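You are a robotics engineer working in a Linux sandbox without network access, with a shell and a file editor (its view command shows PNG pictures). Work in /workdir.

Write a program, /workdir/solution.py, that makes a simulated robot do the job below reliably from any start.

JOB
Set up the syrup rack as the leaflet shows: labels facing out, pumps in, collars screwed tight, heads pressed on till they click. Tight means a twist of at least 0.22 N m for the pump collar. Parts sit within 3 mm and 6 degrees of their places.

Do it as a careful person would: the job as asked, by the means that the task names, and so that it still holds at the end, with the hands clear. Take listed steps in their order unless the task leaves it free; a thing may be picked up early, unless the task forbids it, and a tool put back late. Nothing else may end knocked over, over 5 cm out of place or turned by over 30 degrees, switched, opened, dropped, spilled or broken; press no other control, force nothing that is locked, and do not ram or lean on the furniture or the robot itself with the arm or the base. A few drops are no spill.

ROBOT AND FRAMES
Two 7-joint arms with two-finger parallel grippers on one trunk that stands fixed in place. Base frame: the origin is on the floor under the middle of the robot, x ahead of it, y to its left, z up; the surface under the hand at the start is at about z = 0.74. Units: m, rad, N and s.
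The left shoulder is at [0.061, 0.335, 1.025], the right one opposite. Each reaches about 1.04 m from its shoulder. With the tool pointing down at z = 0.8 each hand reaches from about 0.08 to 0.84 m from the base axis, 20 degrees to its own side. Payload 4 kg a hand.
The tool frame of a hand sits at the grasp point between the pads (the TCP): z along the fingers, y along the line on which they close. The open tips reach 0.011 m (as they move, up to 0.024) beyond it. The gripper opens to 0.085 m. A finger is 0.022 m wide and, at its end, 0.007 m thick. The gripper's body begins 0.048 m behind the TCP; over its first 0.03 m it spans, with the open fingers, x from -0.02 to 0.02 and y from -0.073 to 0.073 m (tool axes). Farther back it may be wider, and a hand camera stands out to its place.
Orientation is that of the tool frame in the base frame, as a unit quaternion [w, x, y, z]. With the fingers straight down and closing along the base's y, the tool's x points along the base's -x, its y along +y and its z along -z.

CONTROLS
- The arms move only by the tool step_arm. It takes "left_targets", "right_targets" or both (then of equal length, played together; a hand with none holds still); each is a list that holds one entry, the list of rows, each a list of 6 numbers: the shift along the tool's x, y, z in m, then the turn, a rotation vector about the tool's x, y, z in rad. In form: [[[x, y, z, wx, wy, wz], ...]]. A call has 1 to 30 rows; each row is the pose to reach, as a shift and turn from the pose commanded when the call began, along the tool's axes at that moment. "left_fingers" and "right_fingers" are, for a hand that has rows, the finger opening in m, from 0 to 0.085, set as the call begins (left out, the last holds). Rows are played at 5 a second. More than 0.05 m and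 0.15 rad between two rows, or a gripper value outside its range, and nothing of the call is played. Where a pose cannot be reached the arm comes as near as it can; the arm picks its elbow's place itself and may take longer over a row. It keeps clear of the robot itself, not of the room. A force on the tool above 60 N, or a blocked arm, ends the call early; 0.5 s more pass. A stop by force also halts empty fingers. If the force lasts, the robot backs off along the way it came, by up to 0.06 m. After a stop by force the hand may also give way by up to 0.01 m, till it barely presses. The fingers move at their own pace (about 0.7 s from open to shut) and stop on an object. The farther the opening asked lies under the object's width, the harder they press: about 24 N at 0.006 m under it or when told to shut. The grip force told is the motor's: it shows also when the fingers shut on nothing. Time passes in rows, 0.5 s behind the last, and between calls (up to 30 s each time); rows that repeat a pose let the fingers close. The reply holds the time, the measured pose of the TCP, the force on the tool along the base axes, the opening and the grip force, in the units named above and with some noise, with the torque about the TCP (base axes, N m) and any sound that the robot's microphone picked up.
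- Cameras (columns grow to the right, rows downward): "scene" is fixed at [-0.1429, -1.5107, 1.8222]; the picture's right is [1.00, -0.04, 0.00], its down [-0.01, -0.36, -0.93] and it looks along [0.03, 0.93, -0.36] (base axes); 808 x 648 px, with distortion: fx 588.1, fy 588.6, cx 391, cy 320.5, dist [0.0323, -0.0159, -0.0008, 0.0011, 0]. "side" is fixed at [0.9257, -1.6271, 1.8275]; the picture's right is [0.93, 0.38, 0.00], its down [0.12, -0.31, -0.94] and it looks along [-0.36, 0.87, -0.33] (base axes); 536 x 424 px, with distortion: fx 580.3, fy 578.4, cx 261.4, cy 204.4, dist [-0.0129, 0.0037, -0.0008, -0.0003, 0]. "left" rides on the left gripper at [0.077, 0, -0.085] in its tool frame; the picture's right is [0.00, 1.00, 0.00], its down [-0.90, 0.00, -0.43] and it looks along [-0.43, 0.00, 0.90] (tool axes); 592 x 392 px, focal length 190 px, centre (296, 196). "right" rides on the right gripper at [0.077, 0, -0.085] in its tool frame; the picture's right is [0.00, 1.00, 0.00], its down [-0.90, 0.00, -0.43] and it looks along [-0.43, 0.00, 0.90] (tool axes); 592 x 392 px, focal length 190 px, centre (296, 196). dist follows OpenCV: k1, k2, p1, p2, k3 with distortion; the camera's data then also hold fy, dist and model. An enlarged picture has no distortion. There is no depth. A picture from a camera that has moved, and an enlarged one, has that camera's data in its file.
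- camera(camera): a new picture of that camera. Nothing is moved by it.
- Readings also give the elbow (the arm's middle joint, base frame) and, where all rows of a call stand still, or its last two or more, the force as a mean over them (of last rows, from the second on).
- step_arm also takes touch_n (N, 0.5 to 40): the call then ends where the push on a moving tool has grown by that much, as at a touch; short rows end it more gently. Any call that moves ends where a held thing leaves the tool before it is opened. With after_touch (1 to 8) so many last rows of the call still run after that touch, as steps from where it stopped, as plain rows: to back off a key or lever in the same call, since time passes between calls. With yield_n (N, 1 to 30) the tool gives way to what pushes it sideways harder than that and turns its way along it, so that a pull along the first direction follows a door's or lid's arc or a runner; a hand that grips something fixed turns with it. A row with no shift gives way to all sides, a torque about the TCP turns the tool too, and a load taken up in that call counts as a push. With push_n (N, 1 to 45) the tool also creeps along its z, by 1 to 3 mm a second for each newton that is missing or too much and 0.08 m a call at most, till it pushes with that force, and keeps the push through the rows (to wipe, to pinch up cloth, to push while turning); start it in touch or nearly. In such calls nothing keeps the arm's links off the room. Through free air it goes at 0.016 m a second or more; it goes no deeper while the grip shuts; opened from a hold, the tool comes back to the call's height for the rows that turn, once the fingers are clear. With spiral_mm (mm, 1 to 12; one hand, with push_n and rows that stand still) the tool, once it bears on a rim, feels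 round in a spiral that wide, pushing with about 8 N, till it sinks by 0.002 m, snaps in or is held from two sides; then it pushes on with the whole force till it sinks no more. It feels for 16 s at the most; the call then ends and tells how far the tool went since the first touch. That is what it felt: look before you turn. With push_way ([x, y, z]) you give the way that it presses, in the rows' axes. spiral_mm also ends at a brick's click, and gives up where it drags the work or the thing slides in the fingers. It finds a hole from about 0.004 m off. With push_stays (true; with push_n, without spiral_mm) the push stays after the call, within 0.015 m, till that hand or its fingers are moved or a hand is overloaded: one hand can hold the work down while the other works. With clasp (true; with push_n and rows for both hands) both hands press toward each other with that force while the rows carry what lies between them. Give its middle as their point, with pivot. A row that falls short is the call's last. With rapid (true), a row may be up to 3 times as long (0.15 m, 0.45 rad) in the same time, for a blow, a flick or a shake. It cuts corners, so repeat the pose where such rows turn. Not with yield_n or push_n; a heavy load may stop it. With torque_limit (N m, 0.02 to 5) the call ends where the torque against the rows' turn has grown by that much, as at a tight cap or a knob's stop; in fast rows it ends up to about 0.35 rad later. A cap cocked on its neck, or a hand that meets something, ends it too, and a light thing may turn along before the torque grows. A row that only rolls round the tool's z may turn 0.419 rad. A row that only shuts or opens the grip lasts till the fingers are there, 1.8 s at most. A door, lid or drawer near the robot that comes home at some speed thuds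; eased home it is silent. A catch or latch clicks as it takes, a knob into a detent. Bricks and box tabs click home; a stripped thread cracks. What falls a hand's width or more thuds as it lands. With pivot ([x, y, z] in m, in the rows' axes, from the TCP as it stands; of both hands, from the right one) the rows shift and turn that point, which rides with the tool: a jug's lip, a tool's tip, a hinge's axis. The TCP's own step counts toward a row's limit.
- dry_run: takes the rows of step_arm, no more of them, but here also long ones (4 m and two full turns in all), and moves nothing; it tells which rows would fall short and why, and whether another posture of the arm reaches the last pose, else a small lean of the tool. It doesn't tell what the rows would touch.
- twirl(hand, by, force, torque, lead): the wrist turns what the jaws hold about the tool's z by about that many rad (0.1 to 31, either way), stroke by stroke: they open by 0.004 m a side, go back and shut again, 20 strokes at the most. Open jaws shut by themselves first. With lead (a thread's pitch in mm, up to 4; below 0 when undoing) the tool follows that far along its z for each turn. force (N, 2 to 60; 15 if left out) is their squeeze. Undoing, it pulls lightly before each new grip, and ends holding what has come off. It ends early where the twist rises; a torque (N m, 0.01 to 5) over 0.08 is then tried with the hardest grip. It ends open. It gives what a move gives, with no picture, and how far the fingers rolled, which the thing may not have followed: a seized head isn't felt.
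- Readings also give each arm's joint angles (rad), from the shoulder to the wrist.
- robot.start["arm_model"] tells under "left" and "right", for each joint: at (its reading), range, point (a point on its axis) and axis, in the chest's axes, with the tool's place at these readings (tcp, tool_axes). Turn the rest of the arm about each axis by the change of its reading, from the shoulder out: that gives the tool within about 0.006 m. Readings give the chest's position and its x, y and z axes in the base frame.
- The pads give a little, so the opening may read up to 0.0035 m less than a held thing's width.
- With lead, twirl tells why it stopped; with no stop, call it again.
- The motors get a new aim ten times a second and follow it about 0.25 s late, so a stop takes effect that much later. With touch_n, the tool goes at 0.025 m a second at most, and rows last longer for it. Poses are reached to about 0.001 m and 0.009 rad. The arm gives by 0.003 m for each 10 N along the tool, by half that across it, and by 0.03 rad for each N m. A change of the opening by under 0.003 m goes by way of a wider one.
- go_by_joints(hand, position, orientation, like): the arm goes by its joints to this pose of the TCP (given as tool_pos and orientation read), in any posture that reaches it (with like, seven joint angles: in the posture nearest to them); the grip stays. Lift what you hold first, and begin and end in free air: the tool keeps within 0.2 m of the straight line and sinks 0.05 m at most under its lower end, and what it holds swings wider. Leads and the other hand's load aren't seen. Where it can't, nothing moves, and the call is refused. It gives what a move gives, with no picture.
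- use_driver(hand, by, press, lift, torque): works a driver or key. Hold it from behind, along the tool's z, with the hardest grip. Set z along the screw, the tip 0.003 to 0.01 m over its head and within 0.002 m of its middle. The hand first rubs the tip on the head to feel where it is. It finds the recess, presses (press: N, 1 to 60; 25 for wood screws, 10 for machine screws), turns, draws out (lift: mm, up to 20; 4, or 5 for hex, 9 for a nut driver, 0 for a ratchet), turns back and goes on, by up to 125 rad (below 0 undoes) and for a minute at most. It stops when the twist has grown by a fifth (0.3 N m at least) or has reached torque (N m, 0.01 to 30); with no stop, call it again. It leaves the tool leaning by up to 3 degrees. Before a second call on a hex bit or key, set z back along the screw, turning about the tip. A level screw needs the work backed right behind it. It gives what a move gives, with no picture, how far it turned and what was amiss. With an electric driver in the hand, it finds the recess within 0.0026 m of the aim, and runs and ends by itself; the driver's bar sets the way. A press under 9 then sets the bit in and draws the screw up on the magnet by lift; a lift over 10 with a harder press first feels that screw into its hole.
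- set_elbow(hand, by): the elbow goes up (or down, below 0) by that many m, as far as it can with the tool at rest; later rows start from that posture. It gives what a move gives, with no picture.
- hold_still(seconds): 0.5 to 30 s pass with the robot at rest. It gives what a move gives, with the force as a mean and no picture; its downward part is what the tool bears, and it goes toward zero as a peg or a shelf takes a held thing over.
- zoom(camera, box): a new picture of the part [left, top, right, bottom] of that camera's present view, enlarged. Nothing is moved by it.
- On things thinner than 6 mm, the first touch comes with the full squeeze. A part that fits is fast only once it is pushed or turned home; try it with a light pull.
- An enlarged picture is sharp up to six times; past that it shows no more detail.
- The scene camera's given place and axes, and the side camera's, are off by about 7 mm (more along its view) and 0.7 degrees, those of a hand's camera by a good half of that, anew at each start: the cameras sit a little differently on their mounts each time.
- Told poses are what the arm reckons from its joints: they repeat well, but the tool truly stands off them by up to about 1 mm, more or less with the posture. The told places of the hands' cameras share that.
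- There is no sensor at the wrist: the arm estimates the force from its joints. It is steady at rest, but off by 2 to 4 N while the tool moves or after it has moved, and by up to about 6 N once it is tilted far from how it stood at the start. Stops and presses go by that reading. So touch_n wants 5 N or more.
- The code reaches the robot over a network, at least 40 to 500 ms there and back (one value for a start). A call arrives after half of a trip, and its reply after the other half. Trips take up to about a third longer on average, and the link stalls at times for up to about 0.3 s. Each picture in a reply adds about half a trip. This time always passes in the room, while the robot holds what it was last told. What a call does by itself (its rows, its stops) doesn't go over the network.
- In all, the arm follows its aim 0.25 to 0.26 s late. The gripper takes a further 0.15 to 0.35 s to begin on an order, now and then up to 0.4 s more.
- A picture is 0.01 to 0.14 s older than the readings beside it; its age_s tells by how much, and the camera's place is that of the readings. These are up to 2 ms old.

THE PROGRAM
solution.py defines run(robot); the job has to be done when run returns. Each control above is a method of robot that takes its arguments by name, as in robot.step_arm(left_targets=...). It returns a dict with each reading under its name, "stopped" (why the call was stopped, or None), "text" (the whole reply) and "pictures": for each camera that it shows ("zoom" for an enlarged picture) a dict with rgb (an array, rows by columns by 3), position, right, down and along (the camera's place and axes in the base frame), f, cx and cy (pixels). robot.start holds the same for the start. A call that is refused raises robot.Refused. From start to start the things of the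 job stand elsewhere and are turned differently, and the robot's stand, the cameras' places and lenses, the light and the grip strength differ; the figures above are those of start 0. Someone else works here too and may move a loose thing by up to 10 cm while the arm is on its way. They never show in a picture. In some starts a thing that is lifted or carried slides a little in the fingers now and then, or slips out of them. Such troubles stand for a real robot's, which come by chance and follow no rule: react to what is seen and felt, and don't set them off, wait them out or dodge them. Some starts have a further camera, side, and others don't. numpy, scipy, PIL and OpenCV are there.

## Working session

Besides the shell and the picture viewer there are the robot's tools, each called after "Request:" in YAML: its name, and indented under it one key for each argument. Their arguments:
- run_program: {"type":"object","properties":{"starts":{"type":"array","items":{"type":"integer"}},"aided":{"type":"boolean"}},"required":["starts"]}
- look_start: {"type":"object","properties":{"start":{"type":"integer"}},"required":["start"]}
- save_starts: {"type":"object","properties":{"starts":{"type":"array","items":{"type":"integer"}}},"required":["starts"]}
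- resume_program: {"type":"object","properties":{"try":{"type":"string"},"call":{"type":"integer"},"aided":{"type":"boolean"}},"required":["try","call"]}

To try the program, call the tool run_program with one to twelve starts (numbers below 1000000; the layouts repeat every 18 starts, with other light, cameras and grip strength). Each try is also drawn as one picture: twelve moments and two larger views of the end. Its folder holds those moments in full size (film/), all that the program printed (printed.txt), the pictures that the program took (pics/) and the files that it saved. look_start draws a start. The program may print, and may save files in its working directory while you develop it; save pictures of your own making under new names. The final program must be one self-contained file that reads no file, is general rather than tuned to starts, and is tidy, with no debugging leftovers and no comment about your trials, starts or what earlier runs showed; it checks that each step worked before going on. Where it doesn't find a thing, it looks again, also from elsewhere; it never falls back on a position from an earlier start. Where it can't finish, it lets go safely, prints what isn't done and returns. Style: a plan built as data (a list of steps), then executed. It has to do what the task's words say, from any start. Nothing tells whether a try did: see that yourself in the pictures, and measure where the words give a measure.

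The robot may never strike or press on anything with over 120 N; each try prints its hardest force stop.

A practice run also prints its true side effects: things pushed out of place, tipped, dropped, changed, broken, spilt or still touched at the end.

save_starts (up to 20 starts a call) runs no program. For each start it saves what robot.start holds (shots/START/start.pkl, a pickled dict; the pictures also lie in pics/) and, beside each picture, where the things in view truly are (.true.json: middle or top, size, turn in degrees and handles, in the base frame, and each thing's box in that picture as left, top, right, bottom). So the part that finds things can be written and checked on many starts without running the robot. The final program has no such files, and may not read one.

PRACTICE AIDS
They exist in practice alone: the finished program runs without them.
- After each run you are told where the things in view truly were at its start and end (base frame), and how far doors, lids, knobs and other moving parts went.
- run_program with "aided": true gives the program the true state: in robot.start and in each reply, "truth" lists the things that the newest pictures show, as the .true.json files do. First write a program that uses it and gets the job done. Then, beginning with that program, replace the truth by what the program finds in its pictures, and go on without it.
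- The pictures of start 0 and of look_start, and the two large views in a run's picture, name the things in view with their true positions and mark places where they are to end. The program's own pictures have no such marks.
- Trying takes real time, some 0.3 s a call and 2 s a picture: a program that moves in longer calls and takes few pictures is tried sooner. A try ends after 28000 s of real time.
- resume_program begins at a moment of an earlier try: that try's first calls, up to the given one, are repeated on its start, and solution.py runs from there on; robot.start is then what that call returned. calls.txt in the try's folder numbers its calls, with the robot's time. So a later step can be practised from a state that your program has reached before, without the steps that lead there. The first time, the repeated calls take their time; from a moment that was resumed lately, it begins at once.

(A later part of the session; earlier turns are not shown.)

```bash
cd /workdir && cat src/50_plan.py src/60_scene.py
```

```text
# ---------------------------------------------------------------------------- planning

REACH, TOO_NEAR, HOVER, ABOVE_SEAT = 0.718, 0.29, 0.035, 0.008
HEADINGS = np.radians(np.arange(-180, 180, 10))


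def clearance(tools, balls, things, enough=0.03):
    """For each tool pose, the least room (up to enough) between the balls and the things or the table."""
    tools = np.asarray(tools)
    centres = apply(tools.reshape(-1, 4, 4), balls[:, :3])
    radii = np.broadcast_to(balls[:, 3], centres.shape[:2])
    room = np.minimum(centres[..., 2] - TABLE_Z - radii + np.where(radii < 0.005, enough, 0), enough)
    flat, radii, least = centres.reshape(-1, 3), radii.ravel(), room.reshape(-1)
    low = np.flatnonzero(flat[:, 2] - radii < TABLE_Z + 0.24)
    for thing in things:
        corners = apply(thing.frame, thing.shape.corners)
        near = low if corners[:, 2].max() < TABLE_Z + 0.21 else np.arange(len(flat))
        for axis in range(3):
            value, swell = flat[near, axis], radii[near] + enough
            near = near[(value > corners[:, axis].min() - swell) & (value < corners[:, axis].max() + swell)]
        if len(near):
            local = apply(inverse(thing.frame), flat[near])
            gaps = np.min([solid.distance(local) for solid in thing.shape.solids], 0) - radii[near]
            least[near] = np.minimum(least[near], gaps)
    return room.min(1).reshape(tools.shape[:-2])


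def part_balls(shape, frame=np.eye(4)):
    """A part as balls that fill its solids."""
    balls = []
    for solid in shape.solids:
        radius = max(solid.half.min(), 0.005)
        spans = [np.linspace(-1, 1, int(np.ceil(1.5 * (half - radius) / radius)) + 1) * (half - radius)
                 if half > 1.1 * radius else [0.0] for half in solid.half]
        grid = np.stack(np.meshgrid(*spans), -1).reshape(-1, 3)
        if solid.turned:
            grid[:, :2] *= np.minimum(1, max(solid.half[0] - radius, 0) / (length(grid[:, :2]) + 1e-9))[:, None]
        balls.append(np.c_[apply(frame, grid + solid.middle), np.full(len(grid), radius * (1 if solid.turned else 1.3))])
    return np.concatenate(balls)


def strain(arm, tools):
    """How awkward tool poses are for the arm with its elbow up; infinite where it cannot reach."""
    wrist = arm.wrist(tools)
    span = length(wrist)
    bend = np.arccos(np.clip((span ** 2 + FOREARM ** 2 - UPPER_ARM ** 2) / (2 * span * FOREARM), -1, 1))
    slope = (np.arcsin(wrist[..., 2] / span) - bend)[..., None]
    out = unit(wrist * [1, 1, 0])
    forearm, under = out * np.cos(slope) + UP * np.sin(slope), out * np.sin(slope) - UP * np.cos(slope)
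    fingers, camera = tools[..., :3, 2], tools[..., :3, 0]
    ahead, down = (fingers * forearm).sum(-1), (fingers * under).sum(-1)
    twist = np.arccos(np.clip((unit((camera + fingers) * [1, 1, 0]) * out).sum(-1), -1, 1))
    cost = (np.clip(span - 0.69, 0, None) / 0.03) ** 2 + 3 * np.clip(0.2 - down, 0, None) + 0.3 * twist ** 2
    possible = (span < REACH) & (span > TOO_NEAR) & (ahead > np.cos(1.88)) & (twist < 2.85)
    return np.where(possible & (wrist[..., 0] > 0.15), cost, np.inf)


def posture_cost(joints):
    return 0.5 * joints[..., 2] ** 2 + 0.15 * joints[..., 4] ** 2 + np.clip(0.2 - joints[..., 5], 0, 0.5)


def within_reach(arm, tool):
    """The pose drawn in toward the shoulder as far as it must be."""
    wrist = arm.wrist(tool)
    level = np.sqrt(max(REACH ** 2 - wrist[2] ** 2, 0.01))
    return shifted(tool, -unit(wrist * [1, 1, 0]) * max(length(wrist[:2]) - level, 0))


def route(arm, start, goal, balls, things):
    """Stops of the lowest way from start to goal that keeps clear of the things; None if there is none."""
    ends = clearance([start, goal], balls, things)
    low = min(start[2, 3], goal[2, 3])
    for height in np.r_[low, np.arange(low + 0.03, TABLE_Z + 0.42, 0.03)]:
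        lifted = [within_reach(arm, shifted(end, UP * (height - end[2, 3]))) for end in (start, goal)
                  if height > end[2, 3] + 0.005]
        way = arm.path([start, *lifted, goal], 0.4)
        away = np.stack([length(way[:, :3, 3] - end[:3, 3]) for end in (start, goal)], 1)
        needed = np.minimum((ends - 0.003 + 0.15 * np.clip(away - 0.06, 0, None)).min(1), 0.018)
        rising = np.any([length(way[:, :2, 3] - end[:2, 3]) < 0.002 for end in (start, goal)], 0)
        needed[rising] = np.minimum(needed[rising], min(0.005, ends.min() - 0.001))
        if (clearance(way, balls, things) >= needed).all():
            return [*lifted, goal]
    return None


def rehearse(arm, ways, things, joints=None):
    """Cost of each way (a list of stops) as the arm would go it; infinite where it would stick or brush a thing."""
    paths = [arm.path(way) for way in ways]
    count = max(map(len, paths))
    padded = np.stack([np.concatenate([path, np.repeat(path[-1:], count - len(path), 0)]) for path in paths])
    track, kept = arm.follow(arm.joints if joints is None else joints, padded)
    places = arm.chain(track[:, ::2].reshape(-1, 7))[1]
    links = pose(np.stack([places[:, 3], (places[:, 3] + places[:, 4]) / 2, places[:, 4]], 1))
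    room = clearance(links, np.array([[0, 0, 0, 0.052]]), things).reshape(len(ways), -1).min(1)
    swing = abs(np.diff(track, axis=1, prepend=track[:, :1])).max(2)
    cost = 0.02 * np.array([len(path) for path in paths]) + np.clip(swing - 0.22, 0, None).sum(1)
    return np.where(kept & (room > 0.01), cost + posture_cost(track[:, -1]), np.inf)


def grasp(kind, heading, lean):
    """Tool poses in a part's frame that hold it between the ends of the pads."""
    axes = leaning(heading, lean)
    depth = np.minimum((kind.grip_height - kind.grip_floor - 0.011 * np.sin(lean)) / np.cos(lean), 0.011)
    return pose(UP * kind.grip_height - axes[..., 2] * (finger_tip(kind.width) - depth)[..., None], axes)


def opening(kind):
    return kind.width + 0.014


@cache
def grasps(kind):
    """All the ways to hold a kind of part, by lean and heading, and what each costs."""
    heading, lean = np.meshgrid(HEADINGS, np.radians(kind.leans))
    holds, cost = grasp(kind, heading, lean), ((lean - lean[0]) / np.radians(14)) ** 2
    if kind.shape is TAG:
        cost[:, HEADINGS != 0] = np.inf
    if kind.shape is HEAD:
        place = upright(0, 0, TABLE_Z + 0.1)
        spout = Thing(Shape(HEAD.solids[2:]), place)
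        room = clearance(place @ holds, gripper_balls(kind.width), [spout], 0.008)
        cost += np.where(room > 0.0015, 1.5 * (1 - room / 0.008) ** 2, np.inf)
    return holds, cost


def access(arm, kind, frames, holds, things, rise):
    """Cost of the hand holding a part at the frames in those ways and rising from there; infinite where it cannot."""
    tools = frames @ holds
    cost = np.maximum(strain(arm, tools), strain(arm, shifted(tools, UP * rise)))
    usable = np.isfinite(cost)
    if usable.any():
        balls = gripper_balls(opening(kind))
        room = np.min([clearance(shifted(tools[usable], UP * up), balls, things, 0.014) for up in (0, HOVER)], 0)
        cost[usable] += np.where(room > 0.001, 6 * (1 - room / 0.014) ** 2, np.inf)
    return cost


def sweep(costs):
    """First and last index of the widest easy run of headings, for the strokes that turn a collar."""
    easy = costs < costs.min() + 1.8
    runs = [(first, last) for first in np.flatnonzero(easy) for last in range(first, min(first + 14, len(costs)))
            if easy[first:last + 1].all()]
    return max(runs, key=lambda run: run[1] - run[0] - 0.3 * costs[run[0]:run[1] + 1].max(), default=(0, 0))


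@dataclass
class Leg:
    """One carry of a part by one hand: to its seat, or to a spot where it can be taken anew."""
    cost: float
    arm: Arm
    part: Thing
    hold: np.ndarray
    target: np.ndarray
    final: bool


def taking_costs(arm, part, things):
    holds, cost = grasps(part.kind)
    return cost + access(arm, part.kind, part.frame, holds, things, max(part.kind.lift, HOVER))


def seating_costs(arm, kind, seat, things):
    cost = access(arm, kind, seat, grasps(kind)[0], things, max(kind.depth + ABOVE_SEAT, HOVER))
    if kind.shape is COLLAR:
        for row in cost:
            first, last = sweep(row)
            row[:first] = row[last + 1:] = np.inf
            row += 40 / (last - first) - 0.03 * (np.arange(len(row)) - last) if last > first + 2 else np.inf
    return cost


def best_leg(legs, things):
    """The cheapest of the legs once the arms' joints are taken into account; None if none can be gone."""
    for arm in {leg.arm for leg in legs}:
        own, ways = [leg for leg in legs if leg.arm is arm], []
        for leg in own:
            take, put = leg.part.frame @ leg.hold, leg.target @ leg.hold
            height = max(take[2, 3], put[2, 3]) + max(leg.part.kind.lift, 0.06)
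            over_take, over_put = (within_reach(arm, shifted(end, UP * (height - end[2, 3]))) for end in (take, put))
            ways.append([arm.aim, over_take, take, over_take, over_put, put])
        for leg, cost in zip(own, rehearse(arm, ways, things)):
            leg.cost += cost
    return min((leg for leg in legs if np.isfinite(leg.cost)), key=lambda leg: leg.cost, default=None)


def cheapest(costs, count=16):
    order = np.argsort(costs, axis=None)[:np.isfinite(costs).sum()]
    picks = order[np.unique(np.geomspace(1, min(len(order), 150), count).round().astype(int)) - 1] if len(order) else order
    return zip(*np.unravel_index(picks, costs.shape))


def direct_leg(arms, part, seat, things):
    """The best way to bring a part to its seat in one carry."""
    legs, holds = [], grasps(part.kind)[0]
    turns = HEADINGS[None] - HEADINGS[:, None]
    for arm in arms:
        costs = (taking_costs(arm, part, things)[:, :, None] + seating_costs(arm, part.kind, seat, things)[:, None]
                 + (0.3 * abs(turns) if part.kind.round else np.where(turns == 0, 0, np.inf)))
        legs += [Leg(costs[lean, take, put], arm, part, holds[lean, take], seat @ upright(0, 0, 0, turns[take, put]), True)
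                 for lean, take, put in cheapest(costs)]
    return best_leg(legs, things)


def staging_leg(arms, part, seats, spots, things):
    """The best way to set a part down at one of the spots, turned so that it can go on to any of the seats."""
    if not len(spots):
        return None
    holds, base = grasps(part.kind)
    first, onward = {}, []
    for arm in arms:
        rest = access(arm, part.kind, pose(spots)[:, None, None], holds, things, part.kind.lift)
        rest = np.stack([np.roll(rest, -k, -1) for k in range(len(HEADINGS))], 1)
        first[arm] = rest + taking_costs(arm, part, things)
        onward.append([(rest + base + seating_costs(arm, part.kind, seat, things)).min((2, 3)) for seat in seats])
    onward = np.minimum(np.min(onward, (0, 1)), 40)
    legs = []
    for arm, costs in first.items():
        costs = costs + onward[:, :, None, None]
        ways = costs.reshape(-1, *base.shape)
        for lean, take in cheapest(ways.min(0)):
            spot, k = np.unravel_index(ways[:, lean, take].argmin(), onward.shape)
            target = upright(*spots[spot], k * 2 * np.pi / len(HEADINGS))
            legs.append(Leg(costs[spot, k, lean, take], arm, part, holds[lean, take], target, False))
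    return best_leg(legs, things)


def vantages(arm, point, things):
    """Free tool poses from which the arm's camera sees a point from aside, and what each costs."""
    bearing = np.arctan2(*(point - arm.shoulder)[1::-1])
    side, away, heading, lean = (grid.ravel() for grid in np.meshgrid(
        np.radians(np.arange(0, 360, 20)), [0.12, 0.17, 0.23], bearing + np.radians([-50, -25, 0, 25, 50]),
        np.radians([5, 25, 45, 60])))
    axes = leaning(heading, lean)
    eyes = np.c_[point[0] + away * np.cos(side), point[1] + away * np.sin(side), np.full(len(side), TABLE_Z + 0.31)]
    tools = pose(eyes - axes @ CAMERA[:3, 3], axes)
    x, y, z = apply(inverse(tools @ CAMERA), point).T
    cost = strain(arm, tools) + 3 * length(tools[:, :3, 3] - arm.aim[:3, 3]) + length(axes[:, :, 0] - arm.aim[:3, 0])
    usable = (abs(x) < 1.1 * z) & (y > -0.7 * z) & (y < 0.05 * z) & np.isfinite(cost)
    usable[usable] = clearance(tools[usable], gripper_balls(OPEN), things) > 0.018
    return tools[usable], cost[usable]

# ---------------------------------------------------------------------------- the table

FIXTURES = {"rack": (RACK, 0.6), "stand": (STAND, 0.33), "holder": (HOLDER, 0.4)}
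ON_TABLE = np.array([0.003, 0.003, 0, 0, 0, 0.04])
PART_COUNT = 4


class Scene:
    """What is known about the things on the table."""

    def __init__(self):
        self.fixtures, self.zones, self.parts = {}, [], []
        self.seated = {}            # part for each kind and pocket
        self.overviews, self.ground = [], []
        self.last_seen = None       # place of the part that went missing last

    def screens(self, *without):
        return [thing for thing in [*self.fixtures.values(), *self.parts] if thing not in without]

    def obstacles(self, *without):
        return self.screens(*without) + self.zones

    def loose(self, kind, flavour=None):
        return [part for part in self.parts if part.kind is kind and part not in self.seated.values()
                and (flavour is None or part.flavour == flavour)]

    def lacks(self, kind):
        return sum(part.kind is kind for part in self.parts) < PART_COUNT

    def forget(self, part):
        self.parts = [other for other in self.parts if other is not part]
        self.seated = {key: other for key, other in self.seated.items() if other is not part}

    def take_in(self, arm):
        """Adds what the arm's camera shows of the things not yet known."""
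        view = arm.look()
        self.overviews = [view, *self.overviews[:5]]
        for name in FIXTURES:
            if name not in self.fixtures and (name == "rack" or "rack" in self.fixtures):
                self.find_fixture(arm, view, name)
        if "rack" in self.fixtures:
            for name in ("bottle", "collar", "head") if "stand" in self.fixtures else ("bottle",):
                self.find_standing(arm, view, KINDS[name])
        for bottle in self.loose(KINDS["bottle"]):
            if not label_known(bottle) and in_sight(view, bottle.middle[None])[0]:
                self.read_label(arm, bottle)

    def find_fixture(self, arm, view, name):
        shape, least = FIXTURES[name]
        for guess in likely_places(view, shape, least, self.screens(), np.radians(np.arange(-12, 13, 3)))[:3]:
            close = arm.look(apply(guess, shape.loops[0].mean(0)), 0.8 * shape.radius)
            frame, match = fit(shape, guess, [close], ON_TABLE * 0.7, screens=self.screens(), reach=0.006)
            whole = in_sight(close, apply(frame, trace(shape.loops, 0.01)[0]), self.screens()).mean() > 0.8
            if whole and match > 0.5 + 0.3 * least and self.furnish(name, frame, close):
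                self.fixtures[name] = Thing(shape, frame)
                self.ground += list(apply(frame, shape.corners))
                return

    def furnish(self, name, frame, view):
        """Adds what stands in or by a fixture; tells whether the view bears the fixture out."""
        if name == "rack":
            self.fixtures["leaflet"] = Thing(LEAFLET, frame @ LEAFLET_ON_RACK)
            self.zones.append(Thing(BACKDROP, frame))
        elif name == "stand":
            self.parts += [Thing(STEM, frame @ pose(hole), KINDS["stem"]) for hole in STAND_HOLES]
            self.zones.append(Thing(NEIGHBOURS, frame))
        else:
            tags = [recognise(view, KINDS["tag"], frame @ upright(0, y, TAG_FOOT), self.screens()) for y in HOLDER_YS]
            if {tag and tag.flavour for tag in tags} != set(HUES):
                return False
            self.parts += tags
        return True

    def find_standing(self, arm, view, kind):
        for guess in likely_places(view, kind.shape, 0.45, self.screens()) if self.lacks(kind) else []:
            free = clearance(guess, np.array([[0, 0, 0.012, 0.001]]), self.obstacles()) > 0.005
            if not (self.lacks(kind) and free and recognise(view, kind, guess, self.screens())):
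                continue
            close = arm.look(apply(guess, kind.shape.middle), kind.shape.radius + 0.015)
            frame, match = measure_standing(close, kind, guess[:3, 3], self.screens())
            part = recognise(close, kind, frame, self.screens())
            if part and match > 0.62:
                self.add(part)

    def add(self, part):
        if part.flavour:
            for stale in self.loose(part.kind, part.flavour):
                self.forget(stale)
        if part.shape is BOTTLE:
            part.label_votes = np.zeros(4)
        self.parts.append(part)
        self.ground.append(part.position)

    def read_label(self, arm, bottle):
        """Looks at a bottle's sides and turns its frame so that the likeliest label side is its front."""
        view, screens = arm.look(bottle.middle, 0.085), self.screens(bottle)
        frame, match = fit(BOTTLE, bottle.frame, [view], ON_TABLE, screens=screens, reach=0.008)
        if match < 0.5:
            return False
        sides = [frame @ upright(0, 0, 0, k * np.pi / 2) for k in range(4)]
        bottle.label_votes += [{True: 1, None: 0, False: -1}[shows_label(view, side, screens)] for side in sides]
        front = bottle.label_votes.argmax()
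        bottle.frame, bottle.label_votes = sides[front], np.roll(bottle.label_votes, -front)
        return True

    def sides_in_doubt(self, bottle, eye):
        """How many of the sides that may bear the label an eye would see well, up to as many as are needed."""
        doubtful = np.flatnonzero(bottle.label_votes == bottle.label_votes.max())
        count = 0.0
        for side in (bottle.frame @ upright(0, 0, 0, k * np.pi / 2) for k in doubtful):
            slant, corners = label_slant(side, eye), apply(side, LABEL[::29, ::16].reshape(-1, 3))
            if slant > 0.26 and not any(behind(thing.shape, thing.frame, eye, corners, 0.004).any()
                                        for thing in self.screens(bottle)):
                count += min(slant / 0.4, 1)
        return min(count, max(len(doubtful) - 1, 1))

    def bare_spots(self, part):
        """Places between the known things where the pictures show bare table, the roomiest first."""
        spots = TABLE_GRID[::10, ::10].reshape(-1, 3).astype(float)
        spots = spots[Delaunay(np.array(self.ground)[:, :2]).find_simplex(spots[:, :2]) >= 0]
        room = clearance(pose(spots), np.array([[0, 0, 0.004, 0.001]]), self.obstacles(part), 0.09)
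        radius = length(part.shape.corners[:, :2]).max() + 0.008
        chosen = []
        for spot in spots[np.argsort(-room)[:(room > radius).sum()]]:
            if all(length(spot - other) > 0.05 for other in chosen) and (
                    length(spot - part.position) < 0.02 or any(looks_bare(view, spot, radius) for view in self.overviews)):
                chosen.append(spot)
        return np.array(chosen[:24])


def label_known(bottle):
    votes = bottle.label_votes
    return votes[0] >= 0 and votes[0] > votes[1:].max()
```

```bash
cd /workdir && cat src/70_hands.py src/80_job.py
```

```text
# ---------------------------------------------------------------------------- moving, looking, carrying

LOOKOUT_Z = TABLE_Z + 0.34
LOOKOUTS = [(-0.04, 0.36), (-0.33, 0.26), (-0.33, -0.14), (0.03, -0.29), (-0.2, -0.3), (-0.14, 0.04), (0.08, 0.3),
            (-0.2, 0.46), (-0.42, 0.06), (0.1, -0.26)]      # from the rack


@dataclass
class Load:
    """A part in the fingers: its pose in the tool frame, and where it was taken from."""
    arm: Arm
    part: Thing
    held: np.ndarray
    origin: np.ndarray


def unless_stopped(stop):
    if stop:
        raise Setback(stop)


class Handler:
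    """Moves the hands clear of the things, looks for parts, takes them and sets them down."""

    def __init__(self, robot):
        self.rig, self.scene, self.load = Rig(robot), Scene(), None
        self.lookouts = cycle(LOOKOUTS)

    def obstacles(self):
        return self.scene.obstacles(self.load and self.load.part)

    def way_to(self, arm, goal, gap):
        balls = gripper_balls(min(max(arm.gap, gap or 0), OPEN))
        if self.load and self.load.arm is arm:
            balls = np.r_[balls, part_balls(self.load.part.shape, self.load.held)]
        stops = route(arm, arm.aim, goal, balls, self.obstacles())
        return stops if stops and np.isfinite(rehearse(arm, [[arm.aim, *stops]], self.obstacles())[0]) else None

    def move(self, arm, goal, gap=None):
        stops = self.way_to(arm, goal, gap)
        if stops is None:
            self.untangle(arm)
            stops = self.way_to(arm, goal, gap)
        if stops is None:
            raise Setback(f"no free way for the {arm.name} hand")
        stop = arm.go(*stops, speed=0.8 if self.load else 1.0, rest=1, fingers=gap)
        self.check_load()
        unless_stopped(stop)

    def travel(self, arm, goal, gap=None):
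        self.park(self.rig.other(arm))
        self.move(arm, goal, gap)

    def park(self, arm):
        if length(arm.aim[:3, 3] - arm.home[:3, 3]) > 0.03:
            self.move(arm, arm.home)

    def untangle(self, arm):
        """Lifts the hand and takes it home by the joints, which brings the elbow back up."""
        if arm.aim[2, 3] < LOOKOUT_Z - 0.01:
            arm.go(*(within_reach(arm, shifted(arm.aim, UP * up))
                     for up in np.linspace(0, LOOKOUT_Z - arm.aim[2, 3], 4)[1:]))
        arm.go_by_joints(arm.home)

    def get_bearings(self):
        """Brings both cameras over the table, calibrates them and surveys the things."""
        for arm in sorted(self.rig.arms, key=lambda arm: arm.side * arm.aim[1, 3]):
            goal = pose([0.58, 0.2 * arm.side, LOOKOUT_Z], leaning(0.0, 0.49))
            if not arm.go_by_joints(goal):
                arm.go_by_joints(arm.home)
                arm.go(goal, rest=1)
        for arm in self.rig.arms:
            arm.mount = calibrate_mount([self.rig.robot.start["pictures"][arm.name], arm.picture()])[0]
        for arm in reversed(self.rig.arms):
            self.scene.take_in(arm)
        self.search(lambda: not any(map(self.scene.lacks, KINDS.values())))

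    def look_down_on(self, place):
        arm = self.rig.arms[int(place[1] < 0)]
        bearing = np.arctan2(*(place - arm.shoulder[:2])[::-1])
        tools = pose([*place, LOOKOUT_Z], leaning(0.7 * bearing, np.radians([28, 36, 45, 55])))
        tool = tools[np.argmin(np.minimum(strain(arm, tools), [40, 30, 20, 10]) + [0, 0.5, 1, 1.5])]
        self.travel(arm, within_reach(arm, tool), OPEN)
        return arm

    def search(self, found, near=None):
        """Looks from one place after another until what is wanted has been found."""
        for count in range(len(LOOKOUTS) + 1):
            if found():
                return True
            rack = self.scene.fixtures.get("rack")
            middle = rack.position[:2] if rack else TABLE_GRID.mean((0, 1))[:2]
            place = near[:2] - [0.09, 0] if count == 0 and near is not None else middle + next(self.lookouts)
            with suppress(Setback):
                self.scene.take_in(self.look_down_on(np.maximum(place, [0.32, -1])))
        return bool(found())

    def find_label(self, bottle):
        """Goes round a bottle until it is known which side bears the label."""
        tried = []
        while not label_known(bottle) and len(tried) < 6:
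            options = []
            for arm in self.rig.arms:
                for tool, cost in zip(*vantages(arm, bottle.middle, self.obstacles())):
                    eye = apply(tool, CAMERA[:3, 3])
                    if all(length(eye - other) > 0.05 for other in tried):
                        options.append((cost - 4 * self.scene.sides_in_doubt(bottle, eye), arm, tool, eye))
            if not options:
                break
            _, arm, tool, eye = min(options, key=lambda option: option[0])
            tried.append(eye)
            self.travel(arm, tool)
            if not self.scene.read_label(arm, bottle):
                self.lose(bottle)
        if not label_known(bottle):
            self.lose(bottle)

    def lose(self, part, why="is not where it was seen"):
        self.scene.forget(part)
        self.scene.last_seen = part.position
        raise Setback(f"the {part.kind.name} {why}")

    def remeasure(self, arm, thing, point, span, spread=ON_TABLE):
        """Measures a thing anew with this arm's camera; tells whether it is there."""
        view, screens = arm.look(point, span), self.scene.screens(thing)
        if thing.kind and thing.kind.round:
            spread = spread * [1, 1, 1, 1, 1, 0]
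        frame, match = fit(thing.shape, thing.frame, [view], spread, pose(point), screens, 0.008)
        if match < 0.8:
            frame, match = fit(thing.shape, frame, [view], spread * 0.6, pose(point), screens)
        if match > 0.5:
            thing.frame = frame
        return match > 0.5

    def check_load(self):
        load = self.load
        if load:
            load.part.frame = load.arm.tool @ load.held
            if load.arm.gap < load.part.kind.width * 0.6:
                self.load = None
                self.lose(load.part, "slipped out of the fingers")

    def measure_load(self):
        """Measures how the part sits in the fingers."""
        arm, kind = self.load.arm, self.load.part.kind
        grip = apply(arm.tool @ self.load.held, UP * kind.grip_height)
        view = arm.look(grip, 0.045)
        basis, guess = pose(grip, view.tool[:3, :3]), view.tool @ self.load.held
        spread = np.array([0.002, 0.001, 0.002, 0.012, 0.04, 0.012])
        frame, match = fit(kind.shape, guess, [view], spread, basis)
        if match < 0.8:
            slid, _ = fit(kind.shape, guess, [view], spread * 2.5, basis, reach=0.012)
            frame, match = max((frame, match + 0.05), fit(kind.shape, slid, [view], spread, basis), key=lambda f: f[1])
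        if match > 0.45:
            self.load.held, self.load.part.frame = inverse(view.tool) @ frame, frame
        return match > 0.45

    def take(self, leg):
        arm, part, kind = leg.arm, leg.part, leg.part.kind
        planned = part.frame @ leg.hold
        self.travel(arm, shifted(planned, UP * HOVER), opening(kind))
        if not self.remeasure(arm, part, apply(part.frame, UP * kind.grip_height), 0.055):
            self.lose(part)
        goal = part.frame @ leg.hold
        unless_stopped(arm.go(arm.exact(shifted(goal, UP * 0.026)), arm.exact(goal), speed=0.3, touch_n=12))
        arm.set_fingers(0.0)
        if abs(arm.gap - kind.width) > 0.004:
            self.lose(part, "was not gripped")
        self.load = Load(arm, part, inverse(arm.tool) @ part.frame, part.frame)
        stop = arm.go(shifted(arm.aim, UP * kind.lift), speed=0.4, rest=1)
        self.check_load()
        unless_stopped(stop)
        self.measure_load()

    def lower(self, goal):
        """Lowers the load until it bears; tells whether it got as far down as the tool pose given."""
        arm = self.load.arm
        for _ in range(2):
            arm.go(shifted(arm.aim, UP * (goal[2, 3] - 0.005 - arm.tool[2, 3])), speed=0.15, touch_n=8)
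            self.check_load()
            if arm.tool[2, 3] < goal[2, 3] + 0.003:
                return True
        return False

    def let_go(self, arm, gap, rise=HOVER):
        self.load = None
        arm.set_fingers(gap)
        arm.go(within_reach(arm, shifted(arm.aim, UP * rise)), speed=0.6, rest=1)

    def set_down(self, target):
        arm, part = self.load.arm, self.load.part
        self.travel(arm, shifted(target @ inverse(self.load.held), UP * part.kind.lift))
        self.measure_load()
        goal = target @ inverse(self.load.held)
        arm.settle(shifted(goal, UP * (part.kind.lift - 0.005)))
        if not self.lower(goal):
            arm.go(shifted(goal, UP * part.kind.lift), speed=0.4)
            raise Setback(f"something is under the {part.kind.name}")
        part.frame = target
        self.let_go(arm, opening(part.kind))

    def recover(self):
        """Frees the hands after a setback: a part that is still held goes back to where it was taken from."""
        for _ in range(3):
            with suppress(Setback):
                self.check_load()
                if self.load:
                    self.set_down(self.load.origin)
        if self.load:
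            arm = self.load.arm
            arm.go(shifted(arm.aim, UP * (TABLE_Z - arm.aim[2, 3])), speed=0.3, touch_n=8)
            self.scene.forget(self.load.part)
        for arm in self.rig.arms:
            if self.load and self.load.arm is arm or clearance(arm.tool, gripper_balls(arm.gap), self.obstacles()) < 0.01:
                self.let_go(arm, arm.gap + 0.008 if arm.reading("grasp_force") > 5 else None)


# ---------------------------------------------------------------------------- the job

FLAVOURS = ("caramel", "banana", "cherry", "mint")      # as the leaflet shows them, from the left
THREAD_PITCH, THREAD_TURNS, TIGHT = 0.003, 2.05, 0.22
SNAP_TRAVEL = 0.005


@dataclass(frozen=True)
class Step:
    """One part to be brought to its seat: an offset in the rack, or in the part of that pocket it goes onto."""
    part: str
    pocket: int
    onto: str
    offset: tuple
    flavour: str = None
    finish: str = None

    def __str__(self):
        return f"{self.part} of the {FLAVOURS[self.pocket]} syrup"


PLAN = [
    *(Step("bottle", i, "rack", (0, y, POCKET_FLOOR), FLAVOURS[i]) for i, y in enumerate(POCKET_YS)),
    *(Step("stem", i, "bottle", (0, 0, NECK_TOP)) for i in range(PART_COUNT)),
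    *(Step("collar", i, "stem", (0, 0, -0.0065), finish="screw_tight") for i in range(PART_COUNT)),
    *(Step("head", i, "stem", (0, 0, STEM_TOP - 0.005), finish="press_home") for i in range(PART_COUNT)),
    *(Step("tag", i, "rack", (SLOT_X, y, SLOT_FLOOR), FLAVOURS[i]) for i, y in enumerate(POCKET_YS)),
]


class Fitter(Handler):
    """Carries out the steps of the plan."""

    def base(self, step):
        return self.scene.fixtures.get("rack") if step.onto == "rack" else self.scene.seated.get((step.onto, step.pocket))

    def seat(self, step):
        return pose(apply(self.base(step).frame, step.offset), self.scene.fixtures["rack"].frame[:3, :3])

    def carry_out(self, step):
        """Tells whether the step got done."""
        key, finished = (step.part, step.pocket), False
        for _ in range(8 if self.base(step) else 0):
            try:
                if key not in self.scene.seated:
                    leg, finished = self.choose_leg(step), False
                    self.take(leg)
                    if not leg.final:
                        self.set_down(leg.target)
                        continue
                    self.insert(step, leg)
                if step.finish and not finished:
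                    getattr(self, step.finish)(leg.arm, leg.part)
                finished = True
                self.confirm(step, leg.arm, leg.part)
                return True
            except Setback as setback:
                print(f"{step}: {setback}")
                self.recover()
        return False

    def choose_leg(self, step):
        kind, scene = KINDS[step.part], self.scene
        near, scene.last_seen = scene.last_seen, None
        if near is not None and scene.loose(kind, step.flavour):
            scene.take_in(self.look_down_on(near[:2] - [0.09, 0]))
        if not self.search(lambda: scene.loose(kind, step.flavour), near):
            raise Setback(f"no {kind.name} is to be seen")
        parts, seat = scene.loose(kind, step.flavour), self.seat(step)
        if kind.shape is BOTTLE:
            self.find_label(parts[0])
        for worst_posture in (1.0, 0.1):
            for arm in self.rig.arms:
                if posture_cost(arm.joints) > worst_posture:
                    self.untangle(arm)
            legs = [direct_leg(self.rig.arms, part, seat, scene.obstacles(part)) for part in parts]
            if not any(leg and leg.cost < 9 for leg in legs) and kind.shape is not STEM:
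                legs += [staging_leg(self.rig.arms, part, [seat], scene.bare_spots(part), scene.obstacles(part))
                         for part in parts]
            if any(legs):
                return min(filter(None, legs), key=lambda leg: leg.cost + (0 if leg.final else 5))
        raise Setback(f"no hand can get at the {kind.name}")

    def insert(self, step, leg):
        """Sights the seat with the part in hand, and lowers the part onto it."""
        arm, part, kind, base = leg.arm, leg.part, leg.part.kind, self.base(step)
        spin = inverse(self.seat(step)) @ leg.target
        above = UP * (kind.depth + ABOVE_SEAT)
        for attempt in range(3):
            goal = self.seat(step) @ spin @ inverse(self.load.held)
            back = -unit(goal[:3, 0] * [1, 1, 0]) * (kind.standoff + 0.01 * attempt)
            self.travel(arm, shifted(goal, above + back))
            mouth = apply(base.frame, [*step.offset[:2], base.shape.corners[:, 2].max()])
            span, spread = (0.13, ON_TABLE * [1, 1, 1, 1, 1, 0.2]) if base.shape is RACK else (0.035, ON_TABLE * 0.7)
            if not (self.measure_load() and self.remeasure(arm, base, mouth, span, spread)):
                continue
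            goal = self.seat(step) @ spin @ inverse(self.load.held)
            if arm.tool[2, 3] < goal[2, 3] + kind.depth + 0.004:
                arm.go(shifted(goal, above + back), speed=0.4)
            stop = arm.settle(shifted(goal, UP * (kind.depth + 0.004)))
            self.check_load()
            unless_stopped(stop)
            if self.lower(goal):
                part.frame = self.seat(step) @ spin
                self.scene.seated[step.part, step.pocket], self.load = part, None
                return
            arm.go(shifted(goal, above), speed=0.4)
        raise Setback(f"the {kind.name} does not go in")

    def confirm(self, step, arm, part):
        """Lets go and sees that the part sits in its place."""
        kind, expected = part.kind, part.frame
        self.let_go(arm, opening(kind), 0.06 if kind.shape is COLLAR else HOVER)
        there = self.remeasure(arm, part, apply(expected, UP * kind.grip_height), 0.05, ON_TABLE * 0.7)
        off = inverse(expected) @ part.frame
        if not there or length(off[:3, 3]) > 0.003 or abs(yaw_of(off)) > np.radians(5):
            raise Setback(f"the {kind.name} does not sit in its place")

    def screw_tight(self, arm, collar):
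        """Turns a collar down stroke by stroke, swinging the leaning hand about its axis, until it holds the twist."""
        kind, things = collar.kind, self.scene.obstacles(collar)
        seat, lean = pose(collar.position), np.pi - tilt_of(arm.aim)
        low, high = HEADINGS[list(sweep(access(arm, kind, seat, grasp(kind, HEADINGS, lean), things, 0.01)))]
        loose, turned = kind.width + 0.009, 0.0

        def swing(to, row, screwing=False):
            begin = np.arctan2(arm.aim[1, 0], arm.aim[0, 0])
            headings = np.linspace(begin, to, int(abs(to - begin) / row) + 2)[1:]
            turns = np.minimum((turned + screwing * (begin - headings)) / (2 * np.pi), THREAD_TURNS)
            return list(shifted(seat @ grasp(kind, headings, lean), -UP * THREAD_PITCH * turns[:, None])), begin - to

        def reach_back(to):
            arm.set_fingers(loose)
            unless_stopped(arm.play(swing(to, 2.8 * ROW_TURN)[0], rapid=True))

        def twist_along(headings):
            readings = []
            for heading in headings:
                rows = swing(heading, ROW_TURN)[0]
                unless_stopped(arm.play(rows + rows[-1:] * 3))
                readings.append((arm.reading("torque")[2], arm.gap))
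            return np.transpose(readings)

        def twist_held():
            """The twist at which the pads slide over the ribs, against the same swing with open fingers."""
            headings = (low + high) / 2 + np.radians(np.arange(20, -21, -4.5))
            reach_back(headings[0] + 0.1)
            idle = np.interp(range(len(headings)), range(0, len(headings), 3), twist_along(headings[::3])[0])
            unless_stopped(arm.play(swing(headings[0], ROW_TURN)[0]))
            arm.set_fingers(0.0)
            twists, gaps = twist_along(headings[1:])
            return np.convolve(twists - idle[1:], [0.5, 0.5], "valid").max() if np.ptp(gaps) > 0.0005 else 0.0

        if arm.gap > kind.width + 0.003:
            self.travel(arm, shifted(swing(high, np.pi)[0][-1], UP * 0.06), loose)
            unless_stopped(arm.go(shifted(arm.aim, -UP * 0.06), speed=0.3, touch_n=12))
            arm.set_fingers(0.0)
        while turned < 2 * np.pi * (THREAD_TURNS + 1.5):
            gap = arm.gap
            rows, stroke = swing(low, ROW_TURN, screwing=True)
            if stroke > 0:
                unless_stopped(arm.play(rows))
                turned += stroke
            slid = abs(arm.gap - gap) > 0.0003 and turned > 2 * np.pi
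            if (slid or turned > 2 * np.pi * THREAD_TURNS) and twist_held() >= TIGHT:
                collar.frame = shifted(collar.frame, -UP * THREAD_PITCH * THREAD_TURNS)
                return
            reach_back(high)
            arm.set_fingers(0.0)
        raise Setback("the collar does not come tight")

    def push_down(self, arm, force):
        """Presses down with that force; tells whether something clicked."""
        self.rig.sounds.clear()
        arm.play([arm.aim] * 8, push_n=force, push_way=(-arm.aim[2, :3]).tolist())
        return any(word in sound for sound in self.rig.sounds for word in ("snap", "click"))

    def press_home(self, arm, head):
        """Presses a head on till it clicks: first in the grip, then with the shut fingers on its top."""
        clicked = any("snap" in sound for sound in self.rig.sounds[-2:])
        if not clicked and abs(arm.gap - head.kind.width) < 0.003:
            clicked = self.push_down(arm, 21)
        if not clicked:
            axes = arm.aim[:3, :3]
            self.let_go(arm, opening(head.kind))
            arm.set_fingers(0.0)
            on_top = pose(apply(head.frame, UP * 0.024) - axes @ [-0.011, 0, finger_tip(0.0)], axes)
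            unless_stopped(arm.settle(shifted(on_top, UP * 0.006)))
            arm.go(shifted(arm.aim, -UP * 0.014), speed=0.1, touch_n=8)
            clicked = self.push_down(arm, 26) or self.push_down(arm, 36)
            clicked = clicked or arm.tool[2, 3] < on_top[2, 3] - 0.7 * SNAP_TRAVEL
            arm.go(shifted(on_top, UP * 0.008), speed=0.4)
        if not clicked:
            raise Setback("the head does not click")
        head.frame = shifted(head.frame, -UP * SNAP_TRAVEL)


def run(robot):
    fitter = Fitter(robot)
    fitter.get_bearings()
    undone = [step for step in PLAN if not fitter.carry_out(step)]
    for arm in fitter.rig.arms:
        with suppress(Setback):
            fitter.park(arm)
    print("Not done: " + ", ".join(map(str, undone)) if undone else "The rack is set up.")
```

```bash
cd /workdir && cat x/dbg.py show.py off.py lint.py; head -40 all.txt; ls runs shots
```

```text
import pickle,time
np.set_printoptions(precision=4,suppress=True,linewidth=160)
class Spy:
    """logs every call and saves every picture"""
    def __init__(s,robot): s.r=robot; s.start=robot.start; s.Refused=robot.Refused; s.n=0; s.rig=None; s.truth=robot.start.get('truth'); s.f=open('log.txt','w'); s.t0=time.time()
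    def note(s,*a): print('   ',*a,file=s.f,flush=True)
    def __getattr__(s,name):
        def call(**k):
            r=getattr(s.r,name)(**k); s.n+=1
            if r.get('truth'): s.truth=r['truth']
            if name in('camera','zoom'):
                p=list(r['pictures'].values())[0]; a=[a for a in s.rig.arms if a.name==k['camera']] if s.rig else None
                if a: pickle.dump((p,a[0].mount,a[0].gap,r.get('truth')),open('p%03d.pkl'%s.n,'wb'))
                print(s.n,name,k['camera'],round(p['f']/189.6,1),file=s.f,flush=True)
            elif 'clock' in r:
                hs=[h for h in('left','right') if h+'_targets' in k or k.get('hand')==h] or ['left','right']
                o={a:(len(b[0]) if 'targets' in a else np.round(b,4).tolist() if not isinstance(b,(str,bool)) else b) for a,b in k.items()}
                ex=[l for l in r['text'].split('\n') if not l.startswith(('left_','right_','chest','clock')) and 'joints allow' not in l]
                print(s.n,'t=%.1f/%d/%d'%(r['clock'],time.time()-s.t0,time.process_time()),name[:4],' '.join(f'{a.replace("left_","L").replace("right_","R").replace("targets","")}={b}' for a,b in o.items()),'|',*[f"{r[h+'_tool_pos']} F{r[h+'_ft_force']} T{r[h+'_torque']} g{r[h+'_finger_gap']}/{r[h+'_grasp_force']} q{np.round(r[h+'_joint angles'],1).tolist()}".replace(', ',',') for h in hs],r['stopped'] or '',*ex,file=s.f,flush=True)
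            return r
        return call
def T(x,y,z,az,t): return pose([x,y,z],leaning(np.radians(az),np.radians(t)))
def d6(a,b): return np.r_[(a-b)[:3,3]*1e3,np.degrees(turn_of(a[:3,:3]@b[:3,:3].T))].round(2)
import sys,pickle,cv2,numpy as np
def load(f):
    from lib import View
    return View(*pickle.load(open(f,'rb'))[:3])
def grid(ims,cols,out='v/a.png',sc=1):
    ims=[cv2.resize(np.ascontiguousarray(i).astype(np.uint8),None,fx=sc,fy=sc,interpolation=cv2.INTER_AREA if sc<1 else cv2.INTER_CUBIC) for i in ims]
    H=max(i.shape[0] for i in ims);W=max(i.shape[1] for i in ims); R=(len(ims)+cols-1)//cols
    M=np.zeros((R*H,cols*W,3),np.uint8)
    for k,i in enumerate(ims): M[k//cols*H:k//cols*H+i.shape[0],k%cols*W:k%cols*W+i.shape[1]]=i[...,::-1]
    cv2.imwrite(out,M)
if __name__=='__main__':
    d=sys.argv[1]; ims=[]
    for n in sys.argv[4:]:
        im=pickle.load(open(f'{d}/{n}.pkl','rb'))[0]['rgb'].copy(); cv2.putText(im,n,(3,14),0,0.5,(255,255,0),1); ims.append(im)
    grid(ims,int(sys.argv[2]),sc=float(sys.argv[3]))
def rect(v,o,ex,ey,xr,yr,res,step,label=2):
    xs=np.arange(xr[0],xr[1],res);ys=np.arange(yr[1],yr[0],-res)
    P=np.array(o)+(xs[None,:,None]*np.array(ex)+ys[:,None,None]*np.array(ey))/1000
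    from lib import sample
    im=sample(v.rgb,v.project(P),cv2.INTER_CUBIC).clip(0,255).astype(np.uint8); ov=im.copy()
    for k in range(int(np.ceil(xr[0]/step)),int(xr[1]/step)+1):
        u=int(round((k*step-xr[0])/res)); cv2.line(ov,(u,0),(u,9999),(0,255,255),1)
    for k in range(int(np.ceil(yr[0]/step)),int(yr[1]/step)+1):
        u=int(round((yr[1]-k*step)/res)); cv2.line(ov,(0,u),(9999,u),(0,255,255),1)
    im=cv2.addWeighted(im,.72,ov,.28,0)
    for k in range(int(np.ceil(xr[0]/step)),int(xr[1]/step)+1):
        if k%label==0: cv2.putText(im,str(k*step),(int((k*step-xr[0])/res)+1,10),0,.35,(255,0,0),1)
    for k in range(int(np.ceil(yr[0]/step)),int(yr[1]/step)+1):
        if k%label==0: cv2.putText(im,str(k*step),(0,int((yr[1]-k*step)/res)-1),0,.35,(255,0,0),1)
    return im
def vert(v,xy,xr,zr,res,step):
    d=np.r_[np.array(xy)-v.eye[:2],0]; d/=np.linalg.norm(d)
    return rect(v,[*xy,.74],[d[1],-d[0],0],[0,0,1],xr,zr,res,step)
def tri(vs,us):
    A=0;b=0
    for v,u in zip(vs,us):
        d=v.ray(u);d/=np.linalg.norm(d);M=np.eye(3)-np.outer(d,d);A=A+M;b=b+M@v.eye
    return np.linalg.solve(A,b)
def over(v,items,screens=(),im=None,sc=1):
    from lib import outline,apply
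    if im is None: im=cv2.resize(v.rgb.clip(0,255).astype(np.uint8),None,fx=sc,fy=sc,interpolation=cv2.INTER_CUBIC)
    for sh,fr in items:
        P,_=outline(sh,fr,v,screens)
        for u in v.project(apply(fr,P)): cv2.circle(im,tuple(int(round(((k+.5)*sc-.5)*8)) for k in u),7,(0,255,255),-1,cv2.LINE_AA,3)
    return im
def dimfit(make,x0,frame,views,spread,reach=.003,it=5,span=.0012):
    """fits dims x (mm) of shape make(x) together with the pose"""
    import lib as l
    from scipy.spatial import cKDTree
    x=np.array(x0,float)
    frame,m=l.fit(make(x),frame,views,spread,reach=reach)
    for _ in range(it):
        J=[];M=[];W=[];G=[]
        sh=make(x); shs=[]
        for e in np.eye(len(x)):
            s=make(x+.15*e); s.spacing=1e-5; shs.append(s)
        for v in views:
            P,N=l.outline(sh,frame,v)
            if len(P)<5: continue
            size=np.linalg.norm(l.apply(frame,sh.middle)-v.eye)/v.focal; u=v.project(l.apply(frame,P)); sp=max(span,2*size); off=np.linspace(-sp,sp,31)
            mi,h=l.peaks(l.edge_strength(v,u,N,off/size),off,np.exp(-.5*(off/sp)**2)); j=[]
            b=l.pose(frame[:3,3])
            for e in np.eye(6): j.append(((v.project(l.apply(b@l.mounted(e*1e-5)@l.inverse(b)@frame,P))-u)*N).sum(1)*size/1e-5)
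            for s in shs:
                Q,_=l.outline(s,frame,v); d,k=cKDTree(Q).query(P); j.append(np.clip(((v.project(l.apply(frame,Q[k]))-u)*N).sum(1)*size/.15e-3,-2,2)*(d<.002))
            J.append(np.array(j).T);M.append(mi);W.append(h*(h>.25));G.append(np.full(len(h),.0002+.5*size))
        st=l.robust_step(np.vstack(J),np.hstack(M),np.hstack(W),0,np.r_[np.maximum(spread,1e-6),[.001]*len(x)],np.hstack(G))
        frame=b@l.mounted(st[:6])@l.inverse(b)@frame; x+=st[6:]*1e3
    print('dims',x.round(2),'pos',frame[:3,3].round(4),'yaw',np.degrees(l.yaw_of(frame)).round(2),'match',round(m,2),round(l.fit(make(x),frame,views,spread)[1],2))
    return make(x),frame
"""offline zoom from stored tiles"""
import pickle,numpy as np,cv2,re
import lib as l
class Stored:
    def __init__(s,d,n):
        s.p,s.mount,s.gap,s.truth=pickle.load(open(f'{d}/{n}.pkl','rb')); s.tiles=pickle.load(open(f'{d}/{n}_tiles.pkl','rb')); s.view=l.View(s.p,s.mount,s.gap)
    def zoom(s,box):
        k=592/(box[2]-box[0]); p=dict(s.p); p['f']=s.p['f']*k; p['cx']=(s.p['cx']-box[0])*k; p['cy']=(s.p['cy']-box[1])*k
        acc=np.zeros((392,592,4),np.float32)
        for t in s.tiles:
            r=p['f']/t['f']; M=np.array([[r,0,p['cx']-.5-r*(t['cx']-.5)],[0,r,p['cy']-.5-r*(t['cy']-.5)]])
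            im=np.dstack([t['rgb'],np.ones(t['rgb'].shape[:2])]).astype(np.float32); acc+=cv2.warpAffine(im,M,(592,392),flags=cv2.INTER_CUBIC)
        p['rgb']=(acc[...,:3]/np.maximum(acc[...,3:],1e-3)).clip(0,255).astype(np.uint8); return p
    def look(s,X,span):
        v=s.view; z=np.clip(392/(2*span*v.focal/((X-v.eye)@v.frame[:3,2])),1,5); sz=v.size/z; a=np.clip(v.project(X)-sz/2,0,v.size-sz)
        return l.View(s.zoom(np.r_[a,a+sz]),s.mount,s.gap)
import symtable,sys,builtins
src=open(sys.argv[1]).read(); top=symtable.symtable(src,'s','exec')
have={s.get_name() for s in top.get_symbols() if s.is_assigned() or s.is_imported() or s.is_namespace()}|set(dir(builtins))
used=set()
def walk(t):
    for s in t.get_symbols():
        if s.is_referenced() and (s.is_global() or t is top):
            used.add(s.get_name())
            if s.get_name() not in have and not s.get_name().startswith('__'): print('UNDEFINED',s.get_name(),'in',t.get_name())
    for c in t.get_children(): walk(c)
walk(top)
if len(sys.argv)>2: print('unused',sorted(have-used-set(dir(builtins))))
== 0 [0.441, 0.4457, 1.116] [0.3744, -0.0342, 1.1438] [0.0001, 0.0001, 1.0248] ['scene', 'right', 'left', 'side']
   banana bottle [0.859, 0.468, 0.806] [0.05, 0.05, 0.133] 149.0 0 
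   banana tag [0.535, 0.297, 0.763] [0.044, 0.006, 0.038] -90.0 0 
   caramel bottle [0.713, 0.585, 0.806] [0.05, 0.05, 0.133] -175.0 0 
   caramel tag [0.535, 0.141, 0.763] [0.044, 0.006, 0.038] -90.0 0 
   cherry bottle [0.398, 0.319, 0.806] [0.05, 0.05, 0.133] -97.0 0 
   cherry tag [0.535, 0.063, 0.763] [0.044, 0.006, 0.038] -90.0 0 
   mint bottle [0.488, 0.454, 0.806] [0.05, 0.05, 0.133] 166.0 0 
   mint tag [0.535, 0.219, 0.763] [0.044, 0.006, 0.038] -90.0 0 
   pump collar [0.715, 0.483, 0.749] [0.038, 0.038, 0.018] 175.0 0 
   pump collar [0.837, 0.39, 0.749] [0.038, 0.038, 0.018] -109.0 0 
   pump head [0.588, 0.281, 0.752] [0.03, 0.058, 0.024] -160.0 0 
   pump head [0.652, 0.389, 0.752] [0.03, 0.058, 0.024] 173.0 0 
   pump stem [0.66, -0.175, 0.83] [0.028, 0.028, 0.165] -90.0 0 
   pump stem [0.66, -0.115, 0.83] [0.028, 0.028, 0.165] -90.0 0 
   pump stem [0.73, -0.175, 0.83] [0.028, 0.028, 0.165] -90.0 0 
   pump stem [0.73, -0.115, 0.83] [0.028, 0.028, 0.165] -90.0 0 
== 1 [0.4109, 0.2064, 1.1342] [0.4183, -0.1897, 1.0801] [-0.0001, -0.0, 1.0249] ['scene', 'right', 'left', 'side']
   banana bottle [0.553, 0.454, 0.806] [0.05, 0.05, 0.133] -39.0 0 
   banana tag [0.535, 0.197, 0.763] [0.044, 0.006, 0.038] -90.0 0 
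   caramel bottle [0.698, 0.345, 0.806] [0.05, 0.05, 0.133] 13.0 0 
   caramel tag [0.535, 0.041, 0.763] [0.044, 0.006, 0.038] -90.0 0 
   cherry bottle [0.695, 0.442, 0.806] [0.05, 0.05, 0.133] -47.0 0 
   cherry tag [0.535, -0.037, 0.763] [0.044, 0.006, 0.038] -90.0 0 
   mint bottle [0.444, 0.083, 0.806] [0.05, 0.05, 0.133] -165.0 0 
   mint tag [0.535, 0.119, 0.763] [0.044, 0.006, 0.038] -90.0 0 
   pump collar [0.58, 0.28, 0.749] [0.038, 0.038, 0.018] 102.0 0 
   pump collar [0.592, -0.092, 0.749] [0.038, 0.038, 0.018] 173.0 0 
   pump head [0.598, 0.149, 0.752] [0.03, 0.058, 0.024] -179.0 0 
   pump head [0.843, -0.291, 0.752] [0.03, 0.058, 0.024] 154.0 0 
   pump stem [0.66, -0.275, 0.83] [0.028, 0.028, 0.165] -90.0 0 
   pump stem [0.66, -0.215, 0.83] [0.028, 0.028, 0.165] -90.0 0 
   pump stem [0.73, -0.275, 0.83] [0.028, 0.028, 0.165] -90.0 0 
   pump stem [0.73, -0.215, 0.83] [0.028, 0.028, 0.165] -90.0 0 
== 2 [0.4854, 0.2444, 1.0545] [0.4331, -0.1552, 1.1062] [-0.0001, 0.0, 1.0247] ['scene', 'right', 'left', 'side']
   banana bottle [0.743, 0.46, 0.806] [0.05, 0.05, 0.133] -10.0 0 
   banana tag [0.485, 0.147, 0.763] [0.044, 0.006, 0.038] -90.0 0 
   caramel bottle [0.401, 0.189, 0.806] [0.05, 0.05, 0.133] -82.0 0 
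   caramel tag [0.485, -0.009, 0.763] [0.044, 0.006, 0.038] -90.0 0 
   cherry bottle [0.829, 0.316, 0.806] [0.05, 0.05, 0.133] 94.0 0 
runs:
002_start0
003_start0
004_start2
006_start1
006_start3
006_start9
007_start2
008_start2
009_start2
010_start2
011_start2
012_start2
013_start0
013_start1
013_start2
013_start3
013_start4
013_start5
013_start6
013_start7
013_start8
014_start0
014_start19
014_start3
014_start7
014_start8
014_start9

shots:
0
1
10
11
12
13
14
15
16
17
18
19
2
20
21
22
23
24
25
26
27
28
29
3
30
31
32
33
34
35
36
37
4
5
6
7
8
9
```

View /workdir/start0/pics/000_scene.png

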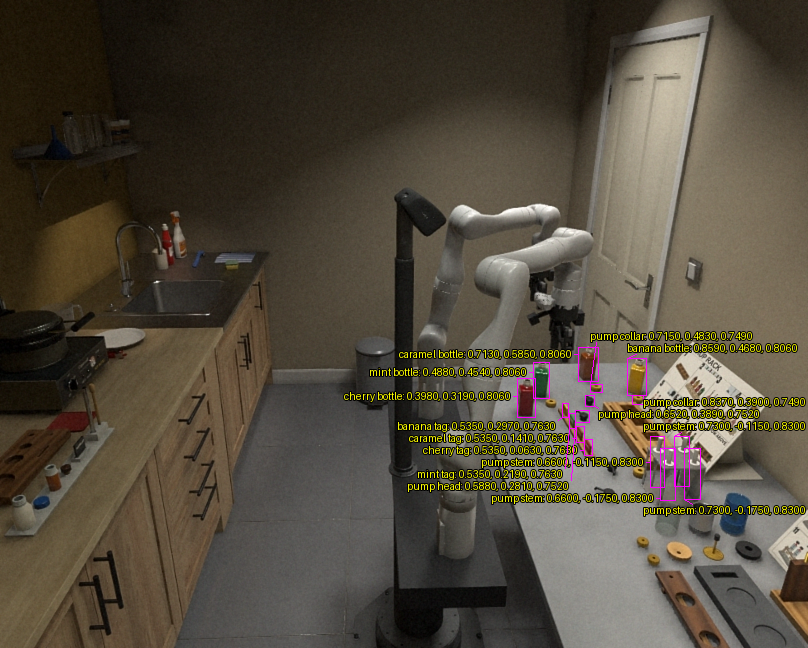

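```bash
cd /workdir && python3 show.py runs/014_start9 2 1 al ar bl br; ls runs/013_start0 runs/012_start2 | head -60; cat x/e6.py | head -50
```

```text
runs/012_start2:
calls.txt
film
film.png
log.txt
p003.pkl
p005.pkl
p007.pkl
p009.pkl
p013.pkl
p017.pkl
p021.pkl
p023.pkl
p026.pkl
p029.pkl
pics
printed.txt
solution.py

runs/013_start0:
film
film.png
log.txt
pics
printed.txt
solution.py
def run(robot):
    raw=robot; robot=Spy(robot); rig=Rig(robot); L,R=rig.arms
    def grab(a,name):
        p=raw.camera(camera=a.name); tr=p.get('truth'); p=p['pictures'][a.name]
        if name=='a':
            a.mount,q=calibrate_mount([raw.start['pictures'][a.name],p]); robot.note(a.mount,q)
        pickle.dump((p,a.mount,a.gap,tr),open(f'{name}{a.name[0]}.pkl','wb'))
        ts=[raw.zoom(camera=a.name,box=[x,y,x+222,y+147])['pictures']['zoom'] for y in(0,122,245) for x in(0,185,370)]
        pickle.dump(ts,open(f'{name}{a.name[0]}_tiles.pkl','wb'))
    for a,y in((L,.3),(R,-.15)):
        g=T(.38,y,1.08,0,28)
        rig.reply=robot.go_by_joints(hand=a.name,position=g[:3,3].tolist(),orientation=np.roll(Rotation.from_matrix(g[:3,:3]).as_quat(),1).tolist(),like=[0,0,0,1.8,0,.9,0]); a.aim=a.tool
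    for a in rig.arms: grab(a,'a')
    rig.play({a:a.path([a.aim,T(.65,y,1.08,0,30)]) for a,y in((L,.36),(R,-.27))})
    for a in rig.arms: grab(a,'b')
    L.play([L.aim])
```

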